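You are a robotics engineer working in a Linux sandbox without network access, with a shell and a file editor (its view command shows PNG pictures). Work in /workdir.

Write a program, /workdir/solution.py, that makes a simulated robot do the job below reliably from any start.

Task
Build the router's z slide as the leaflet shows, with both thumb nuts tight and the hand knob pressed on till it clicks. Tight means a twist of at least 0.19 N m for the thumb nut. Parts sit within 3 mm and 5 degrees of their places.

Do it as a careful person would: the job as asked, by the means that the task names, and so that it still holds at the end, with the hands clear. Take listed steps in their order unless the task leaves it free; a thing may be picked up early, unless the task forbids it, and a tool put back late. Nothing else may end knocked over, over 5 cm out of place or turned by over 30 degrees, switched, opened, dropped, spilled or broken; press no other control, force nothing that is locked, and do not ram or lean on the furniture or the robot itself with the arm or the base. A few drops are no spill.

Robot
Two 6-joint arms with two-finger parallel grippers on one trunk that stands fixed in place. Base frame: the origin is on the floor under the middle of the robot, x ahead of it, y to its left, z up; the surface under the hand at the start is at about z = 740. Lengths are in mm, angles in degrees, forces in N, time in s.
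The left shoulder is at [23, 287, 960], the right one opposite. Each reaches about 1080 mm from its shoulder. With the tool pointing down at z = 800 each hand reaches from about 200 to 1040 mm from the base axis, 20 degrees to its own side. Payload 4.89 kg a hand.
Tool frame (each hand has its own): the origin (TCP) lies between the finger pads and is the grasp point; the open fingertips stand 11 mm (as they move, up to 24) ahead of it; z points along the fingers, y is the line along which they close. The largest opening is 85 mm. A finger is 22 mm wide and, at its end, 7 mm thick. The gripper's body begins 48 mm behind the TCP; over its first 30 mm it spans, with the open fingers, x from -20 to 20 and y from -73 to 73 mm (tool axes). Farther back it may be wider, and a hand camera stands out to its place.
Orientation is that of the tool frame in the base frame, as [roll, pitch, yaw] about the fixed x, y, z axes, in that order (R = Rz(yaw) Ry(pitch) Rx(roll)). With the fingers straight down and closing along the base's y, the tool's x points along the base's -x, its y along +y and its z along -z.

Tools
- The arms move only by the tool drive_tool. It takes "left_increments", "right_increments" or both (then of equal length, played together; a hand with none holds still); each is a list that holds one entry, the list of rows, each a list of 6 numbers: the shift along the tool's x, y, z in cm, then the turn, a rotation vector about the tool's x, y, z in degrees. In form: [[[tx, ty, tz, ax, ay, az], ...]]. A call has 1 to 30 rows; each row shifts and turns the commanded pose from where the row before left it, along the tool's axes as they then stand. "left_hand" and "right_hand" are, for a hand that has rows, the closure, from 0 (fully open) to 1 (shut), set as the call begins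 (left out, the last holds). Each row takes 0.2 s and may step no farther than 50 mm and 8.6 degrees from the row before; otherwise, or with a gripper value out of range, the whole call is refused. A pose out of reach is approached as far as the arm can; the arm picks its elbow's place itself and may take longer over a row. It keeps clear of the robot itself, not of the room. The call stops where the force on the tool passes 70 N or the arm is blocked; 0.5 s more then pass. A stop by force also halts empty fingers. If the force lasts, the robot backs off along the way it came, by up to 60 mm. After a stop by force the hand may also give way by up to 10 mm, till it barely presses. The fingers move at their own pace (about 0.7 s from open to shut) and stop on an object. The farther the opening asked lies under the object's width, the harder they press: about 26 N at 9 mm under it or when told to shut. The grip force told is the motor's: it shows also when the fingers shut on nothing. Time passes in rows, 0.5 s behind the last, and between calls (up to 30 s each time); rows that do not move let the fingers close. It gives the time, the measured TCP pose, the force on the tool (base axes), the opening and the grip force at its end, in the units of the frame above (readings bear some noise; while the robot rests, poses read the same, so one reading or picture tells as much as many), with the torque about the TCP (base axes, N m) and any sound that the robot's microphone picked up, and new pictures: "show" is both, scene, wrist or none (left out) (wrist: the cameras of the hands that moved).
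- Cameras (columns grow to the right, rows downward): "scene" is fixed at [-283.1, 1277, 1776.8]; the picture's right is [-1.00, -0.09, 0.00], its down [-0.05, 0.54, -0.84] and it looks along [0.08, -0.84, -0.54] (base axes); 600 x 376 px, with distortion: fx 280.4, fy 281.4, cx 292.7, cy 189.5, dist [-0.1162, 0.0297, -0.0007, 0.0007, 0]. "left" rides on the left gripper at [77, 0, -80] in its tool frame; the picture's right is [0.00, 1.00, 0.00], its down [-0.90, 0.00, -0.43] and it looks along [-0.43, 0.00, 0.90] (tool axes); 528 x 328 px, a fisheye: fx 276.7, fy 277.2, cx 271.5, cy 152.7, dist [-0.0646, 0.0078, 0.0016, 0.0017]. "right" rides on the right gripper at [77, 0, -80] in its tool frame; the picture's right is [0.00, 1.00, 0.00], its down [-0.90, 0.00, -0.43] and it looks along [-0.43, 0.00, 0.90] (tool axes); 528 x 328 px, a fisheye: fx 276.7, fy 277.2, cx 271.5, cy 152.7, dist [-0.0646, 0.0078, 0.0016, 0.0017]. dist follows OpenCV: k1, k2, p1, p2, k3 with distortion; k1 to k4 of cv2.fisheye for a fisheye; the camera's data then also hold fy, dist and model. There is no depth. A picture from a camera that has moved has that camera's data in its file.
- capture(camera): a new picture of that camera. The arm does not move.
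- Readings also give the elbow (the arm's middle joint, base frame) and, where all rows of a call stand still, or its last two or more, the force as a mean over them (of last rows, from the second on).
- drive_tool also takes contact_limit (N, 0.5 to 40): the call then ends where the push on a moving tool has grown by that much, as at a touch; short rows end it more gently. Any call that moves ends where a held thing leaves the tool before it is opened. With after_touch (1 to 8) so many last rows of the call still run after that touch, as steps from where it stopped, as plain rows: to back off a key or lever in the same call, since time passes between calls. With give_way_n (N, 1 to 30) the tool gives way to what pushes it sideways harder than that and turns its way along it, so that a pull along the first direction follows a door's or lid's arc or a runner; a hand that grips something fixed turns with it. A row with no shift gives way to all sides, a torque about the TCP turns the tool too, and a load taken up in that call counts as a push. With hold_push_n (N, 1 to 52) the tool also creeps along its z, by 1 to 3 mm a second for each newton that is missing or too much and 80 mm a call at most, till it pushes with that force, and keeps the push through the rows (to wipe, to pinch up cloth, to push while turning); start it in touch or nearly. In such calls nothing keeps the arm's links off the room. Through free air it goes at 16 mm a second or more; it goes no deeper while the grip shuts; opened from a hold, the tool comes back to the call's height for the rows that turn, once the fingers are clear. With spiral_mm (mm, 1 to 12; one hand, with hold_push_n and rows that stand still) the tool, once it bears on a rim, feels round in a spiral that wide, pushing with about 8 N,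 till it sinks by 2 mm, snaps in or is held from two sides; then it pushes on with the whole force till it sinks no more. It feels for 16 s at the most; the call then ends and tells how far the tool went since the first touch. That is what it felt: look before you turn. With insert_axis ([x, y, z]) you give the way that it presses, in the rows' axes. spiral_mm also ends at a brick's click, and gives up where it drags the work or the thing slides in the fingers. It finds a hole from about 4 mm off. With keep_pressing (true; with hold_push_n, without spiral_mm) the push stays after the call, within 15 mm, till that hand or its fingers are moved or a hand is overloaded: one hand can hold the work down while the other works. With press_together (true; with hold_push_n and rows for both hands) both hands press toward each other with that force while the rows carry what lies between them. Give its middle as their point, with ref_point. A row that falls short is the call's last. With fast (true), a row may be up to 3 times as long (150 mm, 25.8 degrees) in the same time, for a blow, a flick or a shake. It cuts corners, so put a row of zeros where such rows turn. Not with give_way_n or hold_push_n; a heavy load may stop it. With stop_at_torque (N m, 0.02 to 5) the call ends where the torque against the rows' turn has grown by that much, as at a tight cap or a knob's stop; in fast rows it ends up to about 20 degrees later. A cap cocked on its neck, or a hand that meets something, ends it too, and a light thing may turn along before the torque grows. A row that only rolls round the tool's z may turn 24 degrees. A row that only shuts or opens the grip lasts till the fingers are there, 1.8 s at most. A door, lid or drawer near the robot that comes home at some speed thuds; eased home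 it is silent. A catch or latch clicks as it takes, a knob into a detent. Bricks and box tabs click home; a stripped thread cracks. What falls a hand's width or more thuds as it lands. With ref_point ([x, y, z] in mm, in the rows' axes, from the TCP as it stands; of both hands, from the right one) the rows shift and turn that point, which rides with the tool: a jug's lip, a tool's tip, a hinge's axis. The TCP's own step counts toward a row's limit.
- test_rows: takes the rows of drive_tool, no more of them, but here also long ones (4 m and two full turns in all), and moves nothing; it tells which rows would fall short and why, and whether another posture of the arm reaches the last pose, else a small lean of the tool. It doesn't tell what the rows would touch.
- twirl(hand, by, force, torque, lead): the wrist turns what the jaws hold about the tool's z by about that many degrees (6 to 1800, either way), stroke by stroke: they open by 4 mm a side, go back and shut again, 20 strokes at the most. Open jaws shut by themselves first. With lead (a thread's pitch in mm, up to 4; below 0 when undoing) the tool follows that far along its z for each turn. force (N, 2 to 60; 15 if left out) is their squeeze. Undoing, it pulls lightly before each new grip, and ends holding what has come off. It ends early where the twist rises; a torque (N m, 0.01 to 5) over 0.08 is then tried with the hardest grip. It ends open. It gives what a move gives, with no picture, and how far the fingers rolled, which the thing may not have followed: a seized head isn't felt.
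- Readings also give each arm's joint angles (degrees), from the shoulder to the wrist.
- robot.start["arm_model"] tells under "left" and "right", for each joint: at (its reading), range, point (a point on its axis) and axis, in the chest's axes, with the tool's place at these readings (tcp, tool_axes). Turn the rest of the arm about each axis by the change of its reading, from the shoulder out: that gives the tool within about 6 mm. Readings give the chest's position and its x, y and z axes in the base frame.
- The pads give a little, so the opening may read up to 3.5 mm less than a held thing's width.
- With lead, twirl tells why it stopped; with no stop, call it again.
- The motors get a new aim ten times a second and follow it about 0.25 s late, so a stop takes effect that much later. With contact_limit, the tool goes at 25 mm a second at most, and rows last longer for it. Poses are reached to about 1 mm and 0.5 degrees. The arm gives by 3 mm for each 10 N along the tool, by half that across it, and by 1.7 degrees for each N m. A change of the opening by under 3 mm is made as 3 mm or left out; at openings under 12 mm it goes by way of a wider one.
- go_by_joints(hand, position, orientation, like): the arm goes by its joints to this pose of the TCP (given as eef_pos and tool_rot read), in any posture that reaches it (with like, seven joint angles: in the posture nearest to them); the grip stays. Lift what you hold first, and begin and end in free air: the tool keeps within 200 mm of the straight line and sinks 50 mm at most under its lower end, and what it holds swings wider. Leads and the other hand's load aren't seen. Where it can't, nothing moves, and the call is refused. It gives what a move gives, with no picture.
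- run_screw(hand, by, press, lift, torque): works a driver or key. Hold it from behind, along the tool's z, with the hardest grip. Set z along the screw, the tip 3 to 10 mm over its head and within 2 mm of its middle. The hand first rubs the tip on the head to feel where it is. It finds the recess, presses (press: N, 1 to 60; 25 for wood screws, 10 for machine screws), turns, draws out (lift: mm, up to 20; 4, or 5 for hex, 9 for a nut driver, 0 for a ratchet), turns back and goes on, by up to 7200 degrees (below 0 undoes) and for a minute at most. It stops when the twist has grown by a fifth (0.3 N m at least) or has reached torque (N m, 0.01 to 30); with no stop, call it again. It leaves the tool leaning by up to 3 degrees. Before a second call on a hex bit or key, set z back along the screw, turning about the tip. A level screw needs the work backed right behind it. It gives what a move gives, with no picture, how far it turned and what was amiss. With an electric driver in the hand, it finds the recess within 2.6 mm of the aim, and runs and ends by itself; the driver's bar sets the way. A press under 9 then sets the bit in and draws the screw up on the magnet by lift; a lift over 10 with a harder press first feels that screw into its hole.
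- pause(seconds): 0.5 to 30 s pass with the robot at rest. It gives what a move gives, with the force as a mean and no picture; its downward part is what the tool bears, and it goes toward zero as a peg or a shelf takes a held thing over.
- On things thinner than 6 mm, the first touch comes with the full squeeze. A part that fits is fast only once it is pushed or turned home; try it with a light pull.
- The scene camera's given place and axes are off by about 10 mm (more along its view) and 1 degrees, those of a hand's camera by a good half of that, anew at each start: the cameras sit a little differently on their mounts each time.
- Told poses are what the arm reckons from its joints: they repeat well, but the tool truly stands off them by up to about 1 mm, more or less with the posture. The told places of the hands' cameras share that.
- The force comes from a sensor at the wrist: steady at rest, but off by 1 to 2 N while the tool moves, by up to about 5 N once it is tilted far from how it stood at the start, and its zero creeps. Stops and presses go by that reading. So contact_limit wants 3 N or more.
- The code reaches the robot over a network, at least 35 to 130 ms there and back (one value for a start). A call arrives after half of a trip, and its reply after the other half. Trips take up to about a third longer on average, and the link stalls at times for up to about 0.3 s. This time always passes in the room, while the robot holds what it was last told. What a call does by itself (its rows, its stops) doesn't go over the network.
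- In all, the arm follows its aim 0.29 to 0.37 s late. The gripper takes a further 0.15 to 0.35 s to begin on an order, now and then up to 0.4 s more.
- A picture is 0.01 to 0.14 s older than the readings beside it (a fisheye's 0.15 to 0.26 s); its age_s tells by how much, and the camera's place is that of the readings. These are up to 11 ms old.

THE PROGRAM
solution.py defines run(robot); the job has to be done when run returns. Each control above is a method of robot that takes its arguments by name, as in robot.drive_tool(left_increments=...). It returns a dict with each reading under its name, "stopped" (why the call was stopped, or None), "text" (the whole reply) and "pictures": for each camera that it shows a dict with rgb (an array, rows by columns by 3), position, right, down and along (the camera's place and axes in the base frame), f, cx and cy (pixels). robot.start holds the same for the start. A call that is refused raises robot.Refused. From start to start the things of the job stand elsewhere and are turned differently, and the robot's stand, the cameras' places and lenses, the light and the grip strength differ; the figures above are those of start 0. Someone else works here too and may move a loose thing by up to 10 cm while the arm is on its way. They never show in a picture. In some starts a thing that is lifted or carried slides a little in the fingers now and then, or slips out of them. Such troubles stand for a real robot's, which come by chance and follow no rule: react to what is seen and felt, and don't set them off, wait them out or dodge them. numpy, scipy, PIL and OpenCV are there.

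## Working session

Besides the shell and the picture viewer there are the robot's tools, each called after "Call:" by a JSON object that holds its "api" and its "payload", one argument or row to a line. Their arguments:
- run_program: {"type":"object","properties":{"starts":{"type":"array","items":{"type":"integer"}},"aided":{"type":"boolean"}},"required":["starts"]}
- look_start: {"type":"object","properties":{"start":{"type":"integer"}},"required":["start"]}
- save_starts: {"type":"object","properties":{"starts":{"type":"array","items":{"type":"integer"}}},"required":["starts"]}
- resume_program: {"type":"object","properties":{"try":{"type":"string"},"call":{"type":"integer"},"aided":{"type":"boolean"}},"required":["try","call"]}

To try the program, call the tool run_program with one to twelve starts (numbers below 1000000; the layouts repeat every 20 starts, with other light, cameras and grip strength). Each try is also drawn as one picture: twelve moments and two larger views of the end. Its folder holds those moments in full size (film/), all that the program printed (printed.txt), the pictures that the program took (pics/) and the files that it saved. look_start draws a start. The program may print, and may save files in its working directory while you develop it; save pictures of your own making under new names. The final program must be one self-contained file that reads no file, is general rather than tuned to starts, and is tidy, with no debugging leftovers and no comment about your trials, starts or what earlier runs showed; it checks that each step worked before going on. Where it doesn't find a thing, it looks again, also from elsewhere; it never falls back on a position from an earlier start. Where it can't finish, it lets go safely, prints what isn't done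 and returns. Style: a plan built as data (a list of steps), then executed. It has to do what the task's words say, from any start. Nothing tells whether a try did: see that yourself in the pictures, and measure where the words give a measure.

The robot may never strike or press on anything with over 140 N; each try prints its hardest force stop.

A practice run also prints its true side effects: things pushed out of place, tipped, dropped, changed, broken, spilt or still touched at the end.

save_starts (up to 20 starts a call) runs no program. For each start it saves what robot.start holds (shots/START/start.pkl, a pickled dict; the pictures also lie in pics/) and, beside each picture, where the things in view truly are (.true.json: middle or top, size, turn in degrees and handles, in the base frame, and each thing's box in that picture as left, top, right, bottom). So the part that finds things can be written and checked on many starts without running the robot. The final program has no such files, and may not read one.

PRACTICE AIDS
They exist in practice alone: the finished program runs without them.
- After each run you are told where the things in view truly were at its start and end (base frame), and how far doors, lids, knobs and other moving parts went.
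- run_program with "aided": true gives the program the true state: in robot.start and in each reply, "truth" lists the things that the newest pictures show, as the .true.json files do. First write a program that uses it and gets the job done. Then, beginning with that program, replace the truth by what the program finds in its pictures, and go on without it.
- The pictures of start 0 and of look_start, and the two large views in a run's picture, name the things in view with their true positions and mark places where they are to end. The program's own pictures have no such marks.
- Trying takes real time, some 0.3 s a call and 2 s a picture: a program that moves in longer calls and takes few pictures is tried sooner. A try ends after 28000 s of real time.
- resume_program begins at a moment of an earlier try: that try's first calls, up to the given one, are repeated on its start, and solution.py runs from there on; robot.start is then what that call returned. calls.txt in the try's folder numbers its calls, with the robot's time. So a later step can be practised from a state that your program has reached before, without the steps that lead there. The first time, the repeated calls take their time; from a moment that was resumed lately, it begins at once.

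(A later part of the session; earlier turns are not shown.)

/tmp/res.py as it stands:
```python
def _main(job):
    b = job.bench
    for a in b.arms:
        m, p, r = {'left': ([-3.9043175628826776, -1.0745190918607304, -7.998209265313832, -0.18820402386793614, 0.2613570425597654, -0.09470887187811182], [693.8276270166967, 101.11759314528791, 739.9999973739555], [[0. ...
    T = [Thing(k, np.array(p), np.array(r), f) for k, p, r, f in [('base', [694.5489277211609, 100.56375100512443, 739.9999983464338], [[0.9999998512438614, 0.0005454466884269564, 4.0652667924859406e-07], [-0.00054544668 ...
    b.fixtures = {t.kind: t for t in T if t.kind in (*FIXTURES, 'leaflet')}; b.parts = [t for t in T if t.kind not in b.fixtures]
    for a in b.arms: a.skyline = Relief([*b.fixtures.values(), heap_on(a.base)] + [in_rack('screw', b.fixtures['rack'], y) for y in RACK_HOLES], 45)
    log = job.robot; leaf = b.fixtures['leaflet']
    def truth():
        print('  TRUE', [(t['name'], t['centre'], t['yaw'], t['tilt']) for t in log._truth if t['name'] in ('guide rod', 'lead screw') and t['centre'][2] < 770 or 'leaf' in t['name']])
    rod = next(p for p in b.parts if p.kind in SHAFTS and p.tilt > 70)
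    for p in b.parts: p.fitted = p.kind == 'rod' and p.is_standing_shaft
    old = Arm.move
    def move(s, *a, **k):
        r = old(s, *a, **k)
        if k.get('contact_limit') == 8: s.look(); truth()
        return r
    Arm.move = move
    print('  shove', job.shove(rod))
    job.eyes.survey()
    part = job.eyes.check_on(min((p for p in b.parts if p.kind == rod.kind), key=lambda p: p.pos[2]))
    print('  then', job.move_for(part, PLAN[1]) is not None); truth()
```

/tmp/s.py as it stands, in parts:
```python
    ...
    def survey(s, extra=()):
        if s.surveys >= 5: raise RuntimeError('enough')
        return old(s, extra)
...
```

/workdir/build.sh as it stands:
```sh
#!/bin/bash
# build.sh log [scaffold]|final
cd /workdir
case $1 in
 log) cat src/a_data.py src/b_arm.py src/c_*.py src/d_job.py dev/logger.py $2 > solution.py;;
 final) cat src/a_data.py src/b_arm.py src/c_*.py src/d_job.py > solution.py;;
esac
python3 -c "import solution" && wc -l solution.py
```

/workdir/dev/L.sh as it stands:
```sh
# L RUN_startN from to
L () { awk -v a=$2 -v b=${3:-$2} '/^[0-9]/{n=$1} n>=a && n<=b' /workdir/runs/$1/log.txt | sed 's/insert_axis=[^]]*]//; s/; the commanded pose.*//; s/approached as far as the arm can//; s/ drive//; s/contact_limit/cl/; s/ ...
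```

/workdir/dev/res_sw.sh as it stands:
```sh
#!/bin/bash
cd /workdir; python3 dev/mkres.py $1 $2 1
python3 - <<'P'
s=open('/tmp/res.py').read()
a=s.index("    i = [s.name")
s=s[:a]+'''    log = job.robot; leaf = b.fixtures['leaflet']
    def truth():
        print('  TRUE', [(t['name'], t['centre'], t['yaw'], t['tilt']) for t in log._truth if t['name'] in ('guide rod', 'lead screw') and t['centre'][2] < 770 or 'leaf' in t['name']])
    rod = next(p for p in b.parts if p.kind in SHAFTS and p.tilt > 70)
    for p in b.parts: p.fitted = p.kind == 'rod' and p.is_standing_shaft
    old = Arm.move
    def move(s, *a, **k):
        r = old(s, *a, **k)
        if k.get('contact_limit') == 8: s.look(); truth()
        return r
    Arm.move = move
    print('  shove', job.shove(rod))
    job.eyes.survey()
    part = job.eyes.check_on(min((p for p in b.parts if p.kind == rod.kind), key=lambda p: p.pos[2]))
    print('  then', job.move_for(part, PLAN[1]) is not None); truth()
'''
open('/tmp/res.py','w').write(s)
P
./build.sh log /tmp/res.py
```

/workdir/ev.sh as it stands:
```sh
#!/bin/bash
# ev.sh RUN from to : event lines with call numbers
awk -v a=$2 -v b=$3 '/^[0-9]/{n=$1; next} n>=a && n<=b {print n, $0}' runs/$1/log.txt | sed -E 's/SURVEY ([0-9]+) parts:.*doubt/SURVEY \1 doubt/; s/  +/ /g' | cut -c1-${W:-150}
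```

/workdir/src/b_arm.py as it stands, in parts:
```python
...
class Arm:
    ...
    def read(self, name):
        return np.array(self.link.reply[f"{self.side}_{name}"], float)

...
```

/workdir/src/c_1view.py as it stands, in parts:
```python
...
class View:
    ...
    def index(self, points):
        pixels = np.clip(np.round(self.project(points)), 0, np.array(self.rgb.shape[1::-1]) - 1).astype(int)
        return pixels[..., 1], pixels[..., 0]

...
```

```bash
cd /workdir && for s in 102 107 108 116 117 104 101 111; do echo == $s; W=110 ./ev.sh 047_start$s 60 999 | grep -v -E "CONF|HELD|WORK|PRESS"; done
```

```text
== 102
66 TRUE [([811.0, 35.0, 755.0], 44.0, 80)]
66 LOCAL [-67.7 -15.3 15. ]
76 TRUE [([871.0, 38.0, 749.0], 177.0, 94)]
76 LOCAL [ -7.7 -13.3 9. ]
85 TRUE [([872.0, 38.0, 749.0], 177.0, 94)]
85 LOCAL [ -6.7 -13.3 9. ]
91 STAGED 91
109 ok SURVEY 14 doubt 
109 MISSING 1
129 ok SURVEY 15 doubt 
144 ok EXAM 0.59 screw [872.8 37.2 749.3] T94/94 err [-0.2 -0.8 0.3]
144 NO MOVE
144 NO MOVE
153 SHOVE screw calls 9
171 ok SURVEY 15 doubt 
186 ok EXAM 0.59 screw [838.6 60. 749.3] T94/95 err [-0.4 -1. 0.3]
186 MOVE left pick [ 809 15 771 -124 0] a 82 w 8.0 place [578 100 771 0 0] cost 20
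192 TAKEN
== 107
68 TRUE [([810.0, 166.0, 749.0], 3.0, 95)]
68 LOCAL [-44.6 75.9 9. ]
77 TRUE [([810.0, 166.0, 749.0], 3.0, 95)]
77 LOCAL [-44.6 75.9 9. ]
86 TRUE [([810.0, 166.0, 749.0], 3.0, 95)]
86 LOCAL [-44.6 75.9 9. ]
92 STAGED 92
110 ok SURVEY 15 doubt 
124 ok EXAM 0.53 screw [809.8 167.1 749.3] T94/95 err [-0.2 1.1 0.3]
124 MOVE left pick [808 195 765 -87 0] a 0 w 8.0 place [486 210 765 0 0] cost 8
130 TAKEN
== 108
66 TRUE [([883.0, 44.0, 749.0], -7.0, 95)]
66 LOCAL [-45.1 -81.4 9. ]
75 TRUE [([880.0, 44.0, 749.0], -6.0, 94)]
75 LOCAL [-48. -81.7 9. ]
85 TRUE [([880.0, 44.0, 749.0], -6.0, 94)]
85 LOCAL [-48. -81.7 9. ]
91 STAGED 91
109 ok SURVEY 15 doubt 
123 ok EXAM 0.64 screw [881. 42.9 749.3] T95/94 err [ 1. -1.1 0.3]
123 MOVE left pick [885 71 765 -97 0] a 0 w 8.0 place [518 -90 765 0 0] cost 7
132 TAKEN
== 116
66 TRUE [([868.0, 46.0, 749.0], -5.0, 95)]
66 LOCAL [-45.7 82.1 9. ]
75 TRUE [([907.0, 47.0, 749.0], 170.0, 94)]
75 LOCAL [-7. 86.5 9. ]
84 TRUE [([908.0, 47.0, 749.0], 170.0, 94)]
84 LOCAL [-6. 86.6 9. ]
90 STAGED 90
108 ok SURVEY 15 doubt 
124 ok EXAM 0.51 screw [908.4 47.5 749.3] T95/94 err [0.4 0.5 0.3]
124 NO MOVE
124 NO MOVE
134 SHOVE screw calls 10
152 ok SURVEY 15 doubt 
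165 ok EXAM 0.51 screw [882. 21.3 749.1] T95/95 err [-0. 0.3 0.1]
165 MOVE left pick [875 34 766 -60 4] a 15 w 8.0 place [490 140 767 0 4] cost 12
174 TAKEN
== 117
66 TRUE [([827.0, 88.0, 745.0], -2.0, 90)]
66 LOCAL [-45.4 139.9 5. ]
75 TRUE [([869.0, 87.0, 745.0], -2.0, 90)]
75 LOCAL [ -3.4 140.4 5. ]
75 STAGED 75
93 ok SURVEY 15 doubt 
93 STEP first guide rod
109 ok EXAM 0.63 rod [869.5 87.4 747.3] T90/90 err [0.5 0.4 2.3]
109 NO MOVE
109 NO MOVE
116 SHOVE rod calls 7
134 ok SURVEY 15 doubt 
150 ok EXAM 0.63 rod [872.3 103.3 747.8] T90/90 err [0.3 0.3 2.8]
150 NO MOVE
150 NO MOVE
157 SHOVE rod calls 7
175 ok SURVEY 15 doubt rod rod rod
195 ok SURVEY 15 doubt rod rod rod
208 ok EXAM 0.63 rod [844.6 135.2 746.6] T90/90 err [1.6 1.2 1.6]
208 MOVE left pick [829 114 766 53 0] a 0 w 10.0 place [540 -60 765 0 0] cost 7
235 ok EXAM 0.67 rod [564.6 -59.9 745.3] T90/90 err [0.6 0.1 0.3]
235 ok MOVE right pick [523 -60 767 0 36] a 0 w 10.0 place [689 37 859 105 -54] cost 19
244 On the way to look: a pose was out of reach
265 ok SEAT 0.58 dz 0.9 rod [696. 16.9 817. ] T0/180 err [ 1. 0.9 -0. ]
== 104
67 TRUE [([807.0, 184.0, 745.0], -3.0, 90)]
67 LOCAL [-44. 107.2 5. ]
76 TRUE [([846.0, 182.0, 745.0], -3.0, 90)]
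76 LOCAL [ -5. 107.2 5. ]
76 STAGED 76
94 ok SURVEY 15 doubt rod rod
94 STEP first guide rod
111 ok EXAM 0.61 rod [846.9 183.1 747.5] T89/90 err [0.9 1.1 2.5]
111 NO MOVE
118 EXAM 0.07 rod [693.3 310.9 809. ] T3/0 err [ -1.7 -109.1 -0. ]
125 EXAM 0.04 rod [820.6 254.5 801. ] T0/90 err [-25.4 72.5 56. ]
132 SHOVE rod calls 7
150 ok SURVEY 15 doubt 
165 ok EXAM 0.66 rod [850.2 199.8 747.6] T91/90 err [0.2 1.8 2.6]
165 NO MOVE
172 SHOVE rod calls 7
190 ok SURVEY 16 doubt 
190 MISSING -1
205 ok EXAM 0.58 rod [823.4 233.7 745.1] T90/90 err [1.4 0.7 0.1]
205 MOVE left pick [808 213 765 52 0] a 0 w 10.0 place [490 -90 765 0 0] cost 6
226 EXAM 0.00 rod [855.2 273.1 745. ] T90/0 err [ 160.2 -146.9 -64. ]
241 ok EXAM 0.64 rod [514.5 -89.3 746. ] T90/90 err [0.5 0.7 1. ]
241 ok MOVE left pick [473 -89 768 0 36] a 0 w 10.0 place [654 138 859 68 -54] cost 19
273 ok SEAT 0.66 dz 1.0 rod [645.8 117.3 817. ] T0/180 err [ 0.8 1.3 -0. ]
== 101
67 TRUE [([697.0, 78.0, 749.0], 10.0, 95)]
67 LOCAL [-46. 116.1 9. ]
76 TRUE [([697.0, 78.0, 749.0], 10.0, 95)]
76 LOCAL [-46. 116.1 9. ]
85 TRUE [([697.0, 78.0, 749.0], 10.0, 95)]
85 LOCAL [-46. 116.1 9. ]
91 STAGED 91
109 ok SURVEY 15 doubt 
123 ok EXAM 0.58 screw [696.1 76.9 749.4] T94/95 err [-0.9 -1.1 0.4]
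123 MOVE left pick [691 104 765 -80 0] a 0 w 8.0 place [ 406 -130 765 0 0] cost 7
129 TAKEN
== 111
66 TRUE [([899.0, 112.0, 745.0], 7.0, 90)]
66 LOCAL [-44.5 112.1 5. ]
75 TRUE [([941.0, 117.0, 745.0], -174.0, 90)]
75 LOCAL [ -2.2 111.9 5. ]
75 STAGED 75
93 ok SURVEY 15 doubt rod
93 STEP first guide rod
109 ok EXAM 0.48 rod [941.5 116.9 745. ] T90/90 err [ 0.5 -0.1 0. ]
109 NO MOVE
115 EXAM 0.10 rod [794.4 209.9 809. ] T0/0 err [ -0.6 -110.1 0. ]
122 SHOVE rod calls 7
140 ok SURVEY 15 doubt 
154 ok EXAM 0.69 rod [916.6 80.3 746.2] T90/90 err [-0.4 0.3 1.2]
154 ok MOVE left pick [890 113 768 -51 36] a 0 w 10.0 place [753 37 859 68 -54] cost 19
184 ok SEAT 0.61 dz 0.9 rod [744.5 16.5 817. ] T0/0 err [-0.5 0.5 0. ]
```

```bash
cd /workdir && source dev/L.sh; L 047_start117 110 116 | cut -c1-230; L 047_start117 151 157 | cut -c1-230;  L 047_start104 126 132 | cut -c1-230; L 047_start104 166 172 | cut -c1-230; L 047_start111 116 122 | cut -c1-230; L 047_start117 240 246 | cut -c1-330
```

```text
110 l hand=0.65 d=[47,-49,2] t=260.2 p=[834,25,856] r=[179,0,-147] f=[0,0,-0] w=30.0 g=0.0 
111 l d=[0,-0,51] t=262.2 p=[834,25,804] r=[179,0,-147] f=[0,0,0] w=30.0 g=0.0 
112 l cl=6.0 d=[0,-0,40] t=265.3 p=[834,25,765] r=[-180,0,-146] f=[0,0,0] w=30.0 g=0.0 [rod [869,87,745] -2/90] 
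113 l cl=8 d=[-18,-12,0] t=267.2 p=[856,25,764] r=[179,-0,-146] f=[-0,0,0] w=30.0 g=0.0 [rod [873,86,745] -2/90] 
114 l cl=8 d=[-10,14,0] t=269.0 p=[857,43,764] r=[-180,-0,-146] f=[0,0,-0] w=30.0 g=0.0 [rod [873,98,745] -1/90] 
115 l cl=8 d=[31,62,0] t=273.0 p=[796,79,764] r=[-180,0,-146] f=[1,0,0] w=30.0 g=0.2 [rod [872,103,745] -4/90] 
116 l d=[0,0,-40] t=274.6 p=[796,78,804] r=[-180,0,-146] f=[0,0,-0] w=30.0 g=0.0 
  SHOVE rod calls 7
151 l hand=0.65 d=[28,-42,-0] t=352.5 p=[834,41,857] r=[-179,0,-147] f=[0,-0,-0] w=30.0 g=0.0 
152 l d=[-0,-0,52] t=354.5 p=[835,42,804] r=[-179,0,-147] f=[0,0,0] w=30.0 g=0.2 
153 l cl=6.0 d=[-0,-0,40] t=357.5 p=[835,41,764] r=[-179,0,-147] f=[0,0,0] w=30.0 g=0.1 [rod [872,103,745] -4/90] 
154 l cl=8 d=[-18,-12,0] t=359.5 p=[857,40,764] r=[-179,0,-147] f=[0,0,0] w=30.0 g=0.1 [rod [872,103,745] -4/90] 
155 l cl=8 d=[-10,14,0] t=361.2 p=[858,58,764] r=[-179,0,-147] f=[0,-0,0] w=30.4 g=0.2 [rod [871,109,745] -5/90] 
156 l cl=8 d=[31,62,0] t=365.0 p=[798,93,764] r=[-180,-0,-147] f=[0,-0,0] w=30.0 g=0.0 [rod [843,134,745] -37/90] 
157 l d=[0,0,-40] t=366.6 p=[799,93,804] r=[-180,-0,-147] f=[0,1,0] w=30.0 g=0.0 [rod [843,134,745] -37/90] 
  SHOVE rod calls 7
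126 l hand=0.65 d=[-29,-133,1] t=294.8 p=[811,122,911] r=[-179,-0,-148] f=[0,0,0] w=29.7 g=0.1 
127 l d=[0,-0,106] t=297.6 p=[811,122,804] r=[-179,-0,-148] f=[-0,0,0] w=29.7 g=0.1 
128 l cl=6.0 d=[0,-0,40] t=300.6 p=[811,121,764] r=[-179,-0,-148] f=[-0,0,0] w=29.7 g=0.0 [rod [846,182,745] -3/90] 
129 l cl=8 d=[-18,-12,0] t=302.6 p=[833,121,764] r=[-179,-0,-148] f=[-0,-0,0] w=29.7 g=0.0 [rod [851,182,745] -3/90] 
130 l cl=8 d=[-10,14,0] t=304.3 p=[834,138,764] r=[-179,-0,-148] f=[-0,-0,0] w=29.7 g=0.1 [rod [851,193,745] -2/90] 
131 l cl=8 d=[32,62,0] t=308.3 p=[774,175,764] r=[-179,-0,-148] f=[0,0,0] w=29.7 g=0.0 [rod [850,198,745] -4/90] 
132 l d=[0,0,-40] t=309.9 p=[774,175,804] r=[-179,-0,-148] f=[0,-0,0] w=29.7 g=0.0 
  SHOVE rod calls 7
166 l hand=0.65 d=[29,-42,-0] t=382.7 p=[811,138,857] r=[179,0,-147] f=[0,0,0] w=30.0 g=0.0 
167 l d=[-0,-0,52] t=384.7 p=[812,138,804] r=[179,0,-147] f=[0,0,0] w=30.0 g=0.1 
168 l cl=6.0 d=[0,0,39] t=387.7 p=[811,138,764] r=[179,0,-147] f=[-0,0,1] w=30.0 g=0.1 [rod [850,198,745] -4/90] 
169 l cl=8 d=[-18,-12,0] t=389.7 p=[833,138,764] r=[179,0,-147] f=[-0,-0,0] w=30.0 g=0.0 [rod [850,198,745] -4/90] 
170 l cl=8 d=[-10,14,0] t=391.5 p=[835,156,764] r=[179,0,-147] f=[0,-0,0] w=30.0 g=0.3 [rod [849,206,745] -6/90] 
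171 l cl=8 d=[30,61,0] t=395.3 p=[776,191,764] r=[179,0,-147] f=[0,-0,-0] w=30.0 g=0.0 [rod [822,233,745] -38/90] 
172 l d=[0,0,-40] t=396.9 p=[776,191,804] r=[179,0,-147] f=[-0,0,-0] w=30.0 g=0.1 [rod [822,233,745] -38/90] 
  SHOVE rod calls 7
116 l hand=0.65 d=[-122,41,3] t=273.9 p=[902,175,918] r=[179,-0,152] f=[-0,-0,0] w=30.3 g=0.1 
117 l d=[-0,-0,114] t=276.8 p=[902,175,804] r=[179,0,152] f=[0,-0,0] w=30.3 g=0.0 
118 l cl=6.0 d=[-0,0,40] t=279.9 p=[902,175,765] r=[179,0,152] f=[0,-0,0] w=30.3 g=0.0 [rod [941,117,745] -174/90] 
119 l cl=8 d=[-18,12,0] t=281.8 p=[924,178,764] r=[179,0,152] f=[-0,-0,0] w=30.3 g=0.2 [rod [941,117,745] -174/90] 
120 l cl=8 d=[-10,-14,0] t=283.5 p=[926,160,764] r=[179,0,152] f=[0,0,0] w=30.3 g=0.1 [rod [941,112,745] -173/90] 
121 l cl=8 d=[32,-62,0] t=287.5 p=[868,119,765] r=[179,0,152] f=[0,-1,1] w=30.3 g=0.1 [rod [917,80,745] -141/90] 
122 l d=[0,0,-40] t=289.0 p=[868,119,804] r=[179,0,152] f=[0,-1,-1] w=30.3 g=0.0 [rod [917,80,745] -141/90] 
  SHOVE rod calls 7
240 r cl=7 d=[20,0,27] t=575.2 p=[521,-59,767] r=[-179,35,-180] f=[-0,-0,1] w=22.0 g=0.1 [rod [564,-60,745] -90/90] 
241 r hand=1.0 d=[0,0,0] t=576.8 p=[521,-59,767] r=[-179,35,-180] f=[-0,-0,1] w=9.7 g=30.8 [rod [564,-60,745] -90/90] 
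242 r d=[-11,0,-16] t=578.3 p=[521,-59,786] r=[-179,35,-180] f=[0,0,-0] w=9.7 g=30.8 [rod [564,-60,764] -90/90] 
243 r d=[-167,-58,-109] t=584.8 p=[689,37,901] r=[-179,-54,-75] f=[-1,-0,-0] w=9.7 g=30.6 [rod [695,16,859] -42/180] 
244 l hand=0.0 d=[-145,-435,104] t=589.0 p=[515,164,965] r=[-179,26,176] f=[0,1,0] w=85.1 g=0.0 left hand out of reach,: row 16 (row 16: the arm would meet the other arm; short by 24.0 
On the way to look: a pose was out of reach
245 l hand=0.0 d=[-30,-132,35] t=591.5 p=[549,29,953] r=[179,43,174] f=[0,0,0] w=85.1 g=0.2 
246 l PIC look_at check_held new
```

```bash
cd /workdir && dev/res_sw.sh 047_start117 109 && python3 - <<'E'
s=open('/tmp/res.py').read()
s=s[:s.index("    job.eyes.survey()")]
s=s.replace("if k.get('contact_limit') == 8","if k.get('contact_limit')")
open('/tmp/res.py','w').write(s)
E
./build.sh log /tmp/res.py
```

```text
first guide rod
2135 solution.py
2132 solution.py
```

Call:
{"api": "resume_program", "payload": {
  "try": "047_start117",
  "call": 109,
  "aided": true
}}

```text
start 117: the program ran to its end; ended at 272 s after 11 calls; force stops 0; side effects: none; picture: runs/048_start117/film.png
truly, at the start (base frame, mm): ball bearing middle [699.0, -117.0, 752.0], turned -97.0 degrees; guide rod middle [745.0, 320.0, 809.0], turned -90.0 degrees; rubber buffer middle [807.0, -228.0, 745.0], turned 54.0 degrees; flanged bush middle [535.0, -147.0, 757.0], turned 71.0 degrees; ball bearing middle [740.0, -110.0, 760.0], turned -90.0 degrees; guide rod middle [745.0, 210.0, 809.0], turned -90.0 degrees; rubber buffer middle [579.0, 114.0, 745.0], turned -135.0 degrees; flanged bush middle [630.0, 28.0, 757.0], turned 64.0 degrees; carriage middle [869.0, 233.0, 754.0], turned 28.0 degrees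; lead screw middle [745.0, 265.0, 816.0], turned -90.0 degrees; top bridge middle [597.0, 205.0, 747.0], turned -17.0 degrees; spacer middle [775.0, -55.0, 745.0], turned -178.0 degrees; thumb nut middle [534.0, 84.0, 748.0], turned -5.0 degrees; thumb nut middle [775.0, -11.0, 748.0], turned 119.0 degrees; hand knob middle [508.0, 22.0, 750.0], turned -65.0 degrees; flat box lid flap middle [670.0, 620.0, 741.0], turned to 0.0 degrees (shut 90.0, open 0.0)
truly, at the end (base frame, mm): ball bearing middle [699.0, -117.0, 752.0], turned -97.0 degrees; guide rod middle [745.0, 320.0, 809.0], turned -90.0 degrees; flanged bush middle [535.0, -147.0, 757.0], turned 71.0 degrees; ball bearing middle [740.0, -110.0, 760.0], turned -90.0 degrees; guide rod middle [872.0, 102.0, 745.0], turned -4.0 degrees; rubber buffer middle [579.0, 114.0, 745.0], turned -135.0 degrees; flanged bush middle [630.0, 28.0, 757.0], turned 64.0 degrees; carriage middle [869.0, 233.0, 754.0], turned 28.0 degrees; lead screw middle [745.0, 265.0, 816.0], turned -90.0 degrees; top bridge middle [597.0, 205.0, 747.0], turned -17.0 degrees; spacer middle [775.0, -55.0, 745.0], turned -178.0 degrees; thumb nut middle [534.0, 84.0, 748.0], turned -5.0 degrees; thumb nut middle [775.0, -11.0, 748.0], turned 119.0 degrees; hand knob middle [508.0, 22.0, 750.0], turned -65.0 degrees; slide leaflet middle [970.0, -58.0, 873.0], turned -93.0 degrees; motor terminal middle [670.0, -699.0, 761.0], turned -90.0 degrees
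truly, parts that move: flat box lid flap turns from 90 (shut) to 0 (open) degrees: 0 at the start, 0 to 0 on the way, 0 at the end; flat box right lid wing turns from 90 (shut) to 0 (open) degrees: 0 at the start, 0 to 0 on the way, 0 at the end
```

```bash
cd /workdir && R=$(ls -d runs/*_start117 | tail -1); echo $R; grep -v PIC $R/log.txt | cut -c1-200; ls $R/pics; cat mont.py | head -20
```

```text
runs/048_start117
1 l drive hand=0.65 d=[47.6,-49.8,2.8] n=8 -> t=256.7 p=[834.8,26.2,856.8] r=[-179.8,0.0,-146.6] f=[0.2,0.6,0.5] w=30.0 g=0.1 
2 l drive d=[0.3,-0.2,51.9] n=6 -> t=258.7 p=[834.9,25.1,805.0] r=[-179.9,0.0,-147.1] f=[0.1,-0.1,0.7] w=30.0 g=0.0 
3 l drive contact_limit=6.0 d=[0.0,0.2,40.1] n=11 -> t=261.6 p=[834.3,25.6,764.5] r=[-179.9,0.0,-147.1] f=[-0.1,0.4,0.4] w=30.0 g=0.1 [nut [775,-11,748] 119/0] 
  TRUE [('guide rod', [869.0, 87.0, 745.0], -2.0, 90), ('slide leaflet', [966.0, -58.0, 873.0], -92.0, 0)]
5 l drive contact_limit=8 d=[-18.0,-12.6,0.0] n=6 -> t=263.8 p=[856.0,24.8,764.5] r=[-179.9,-0.1,-147.2] f=[-0.5,0.0,0.2] w=30.0 g=0.0 [rod [873,86,745] -2/90] 
  TRUE [('guide rod', [873.0, 86.0, 745.0], -2.0, 90), ('slide leaflet', [970.0, -58.0, 873.0], -92.0, 0)]
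7 l drive contact_limit=8 d=[-10.4,14.7,0.0] n=5 -> t=265.7 p=[856.8,42.8,764.4] r=[-179.9,0.0,-147.1] f=[0.4,0.3,0.0] w=30.0 g=0.1 [rod [873,97,745] -1/90] 
  TRUE [('guide rod', [873.0, 97.0, 745.0], -1.0, 90), ('slide leaflet', [970.0, -58.0, 873.0], -93.0, 0)]
9 l drive contact_limit=8 d=[31.8,62.5,0.0] n=16 -> t=269.8 p=[796.4,79.0,764.8] r=[-179.9,0.0,-147.1] f=[1.4,0.7,0.0] w=30.0 g=0.0 [rod [872,102,745] -4/90] 
  TRUE [('guide rod', [872.0, 102.0, 745.0], -4.0, 90), ('slide leaflet', [970.0, -58.0, 873.0], -93.0, 0)]
11 l drive d=[0.0,0.0,-40.0] n=4 -> t=271.5 p=[796.6,78.9,805.2] r=[-179.9,0.0,-147.1] f=[0.5,0.8,0.0] w=30.0 g=0.1 
  SHOVE rod calls 11
  shove True
138_left.json
138_left.png
142_left.json
142_left.png
145_left.json
145_left.png
147_left.json
147_left.png
149_left.json
149_left.png
import pickle,cv2,numpy as np
for g in range(4):
    rows=[]
    for s in range(g*5,g*5+5):
        d=pickle.load(open(f'shots/{s}/start.pkl','rb'))
        rows.append(np.hstack([d['pictures'][c]['rgb'][:328,:528] for c in ['right','left','scene']]))
    cv2.imwrite(f'v/m{g}.png',np.vstack(rows)[...,::-1])
```

```bash
cd /workdir && python3 -c "
import cv2,numpy as np
I=[cv2.resize(cv2.imread(f'runs/048_start117/pics/{n}_left.png')[100:300,130:430],None,fx=2.2,fy=2.2,interpolation=cv2.INTER_CUBIC) for n in (142,145,147,149)]
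cv2.imwrite('v/a.png',np.vstack([np.hstack(I[:2]),np.hstack(I[2:])]))"
```

```text
(no output)
```

View /workdir/v/a.png

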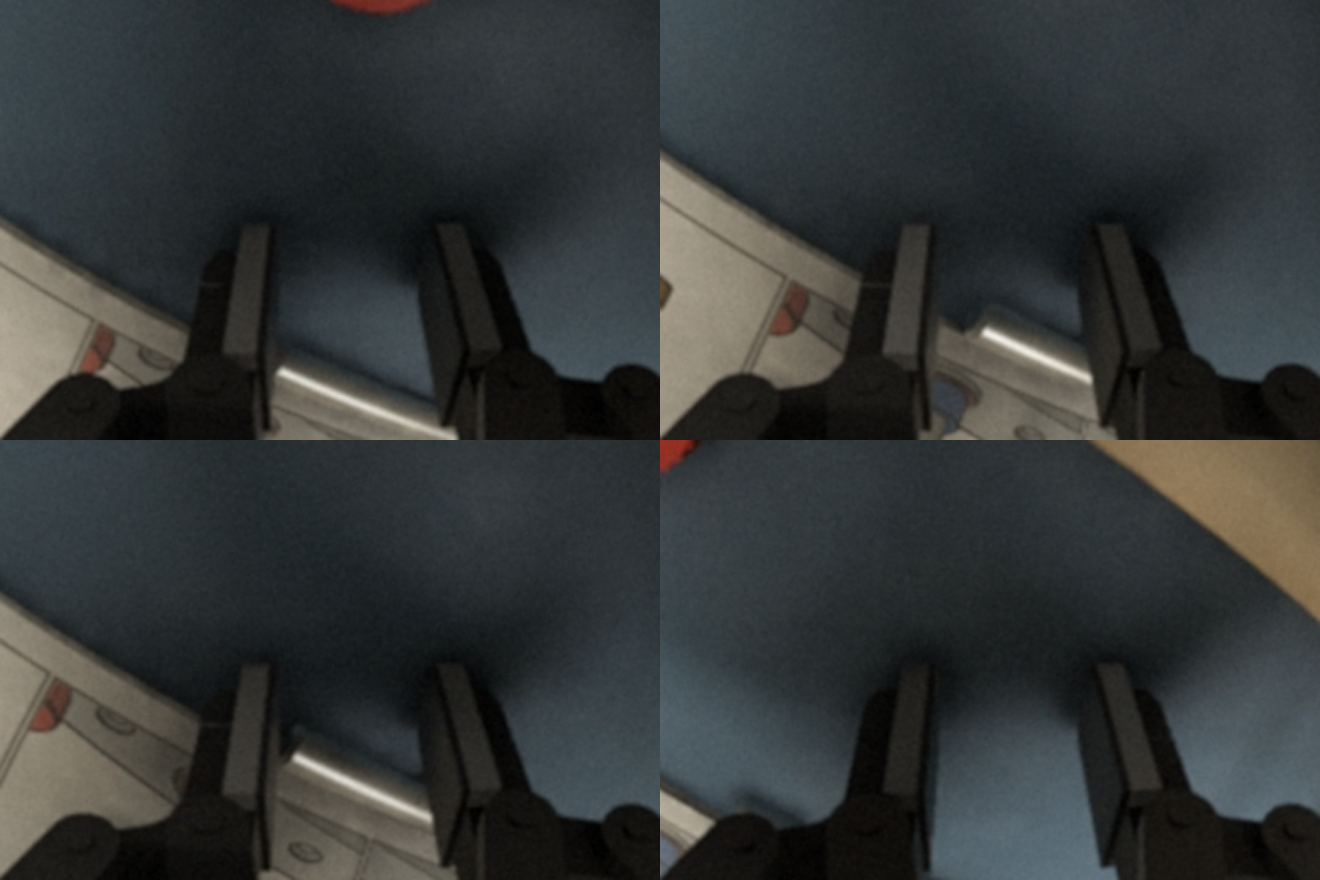

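```bash
cd /workdir && cp -r src old/src_ctx10 && ./build.sh log && cat sm.sh
```

```text
2111 solution.py
#!/bin/bash
# summary of the logs of a run number
for d in /workdir/runs/$1*; do echo "== $(basename $d) $(grep -o ' t=[0-9]*' $d/log.txt | tail -1) calls $(grep -c '^[0-9]' $d/log.txt)"; awk '/^[0-9]/{n=$1; next} /^STEP/{s=$2 " " $3 " " $4; next} !/^  ok|WORK True calls [23] /{print n, (s?"["s"]":""), $0; s=""}' $d/log.txt | tr -s ' ' | cut -c1-${2:-150} | head -${3:-22}; done
```

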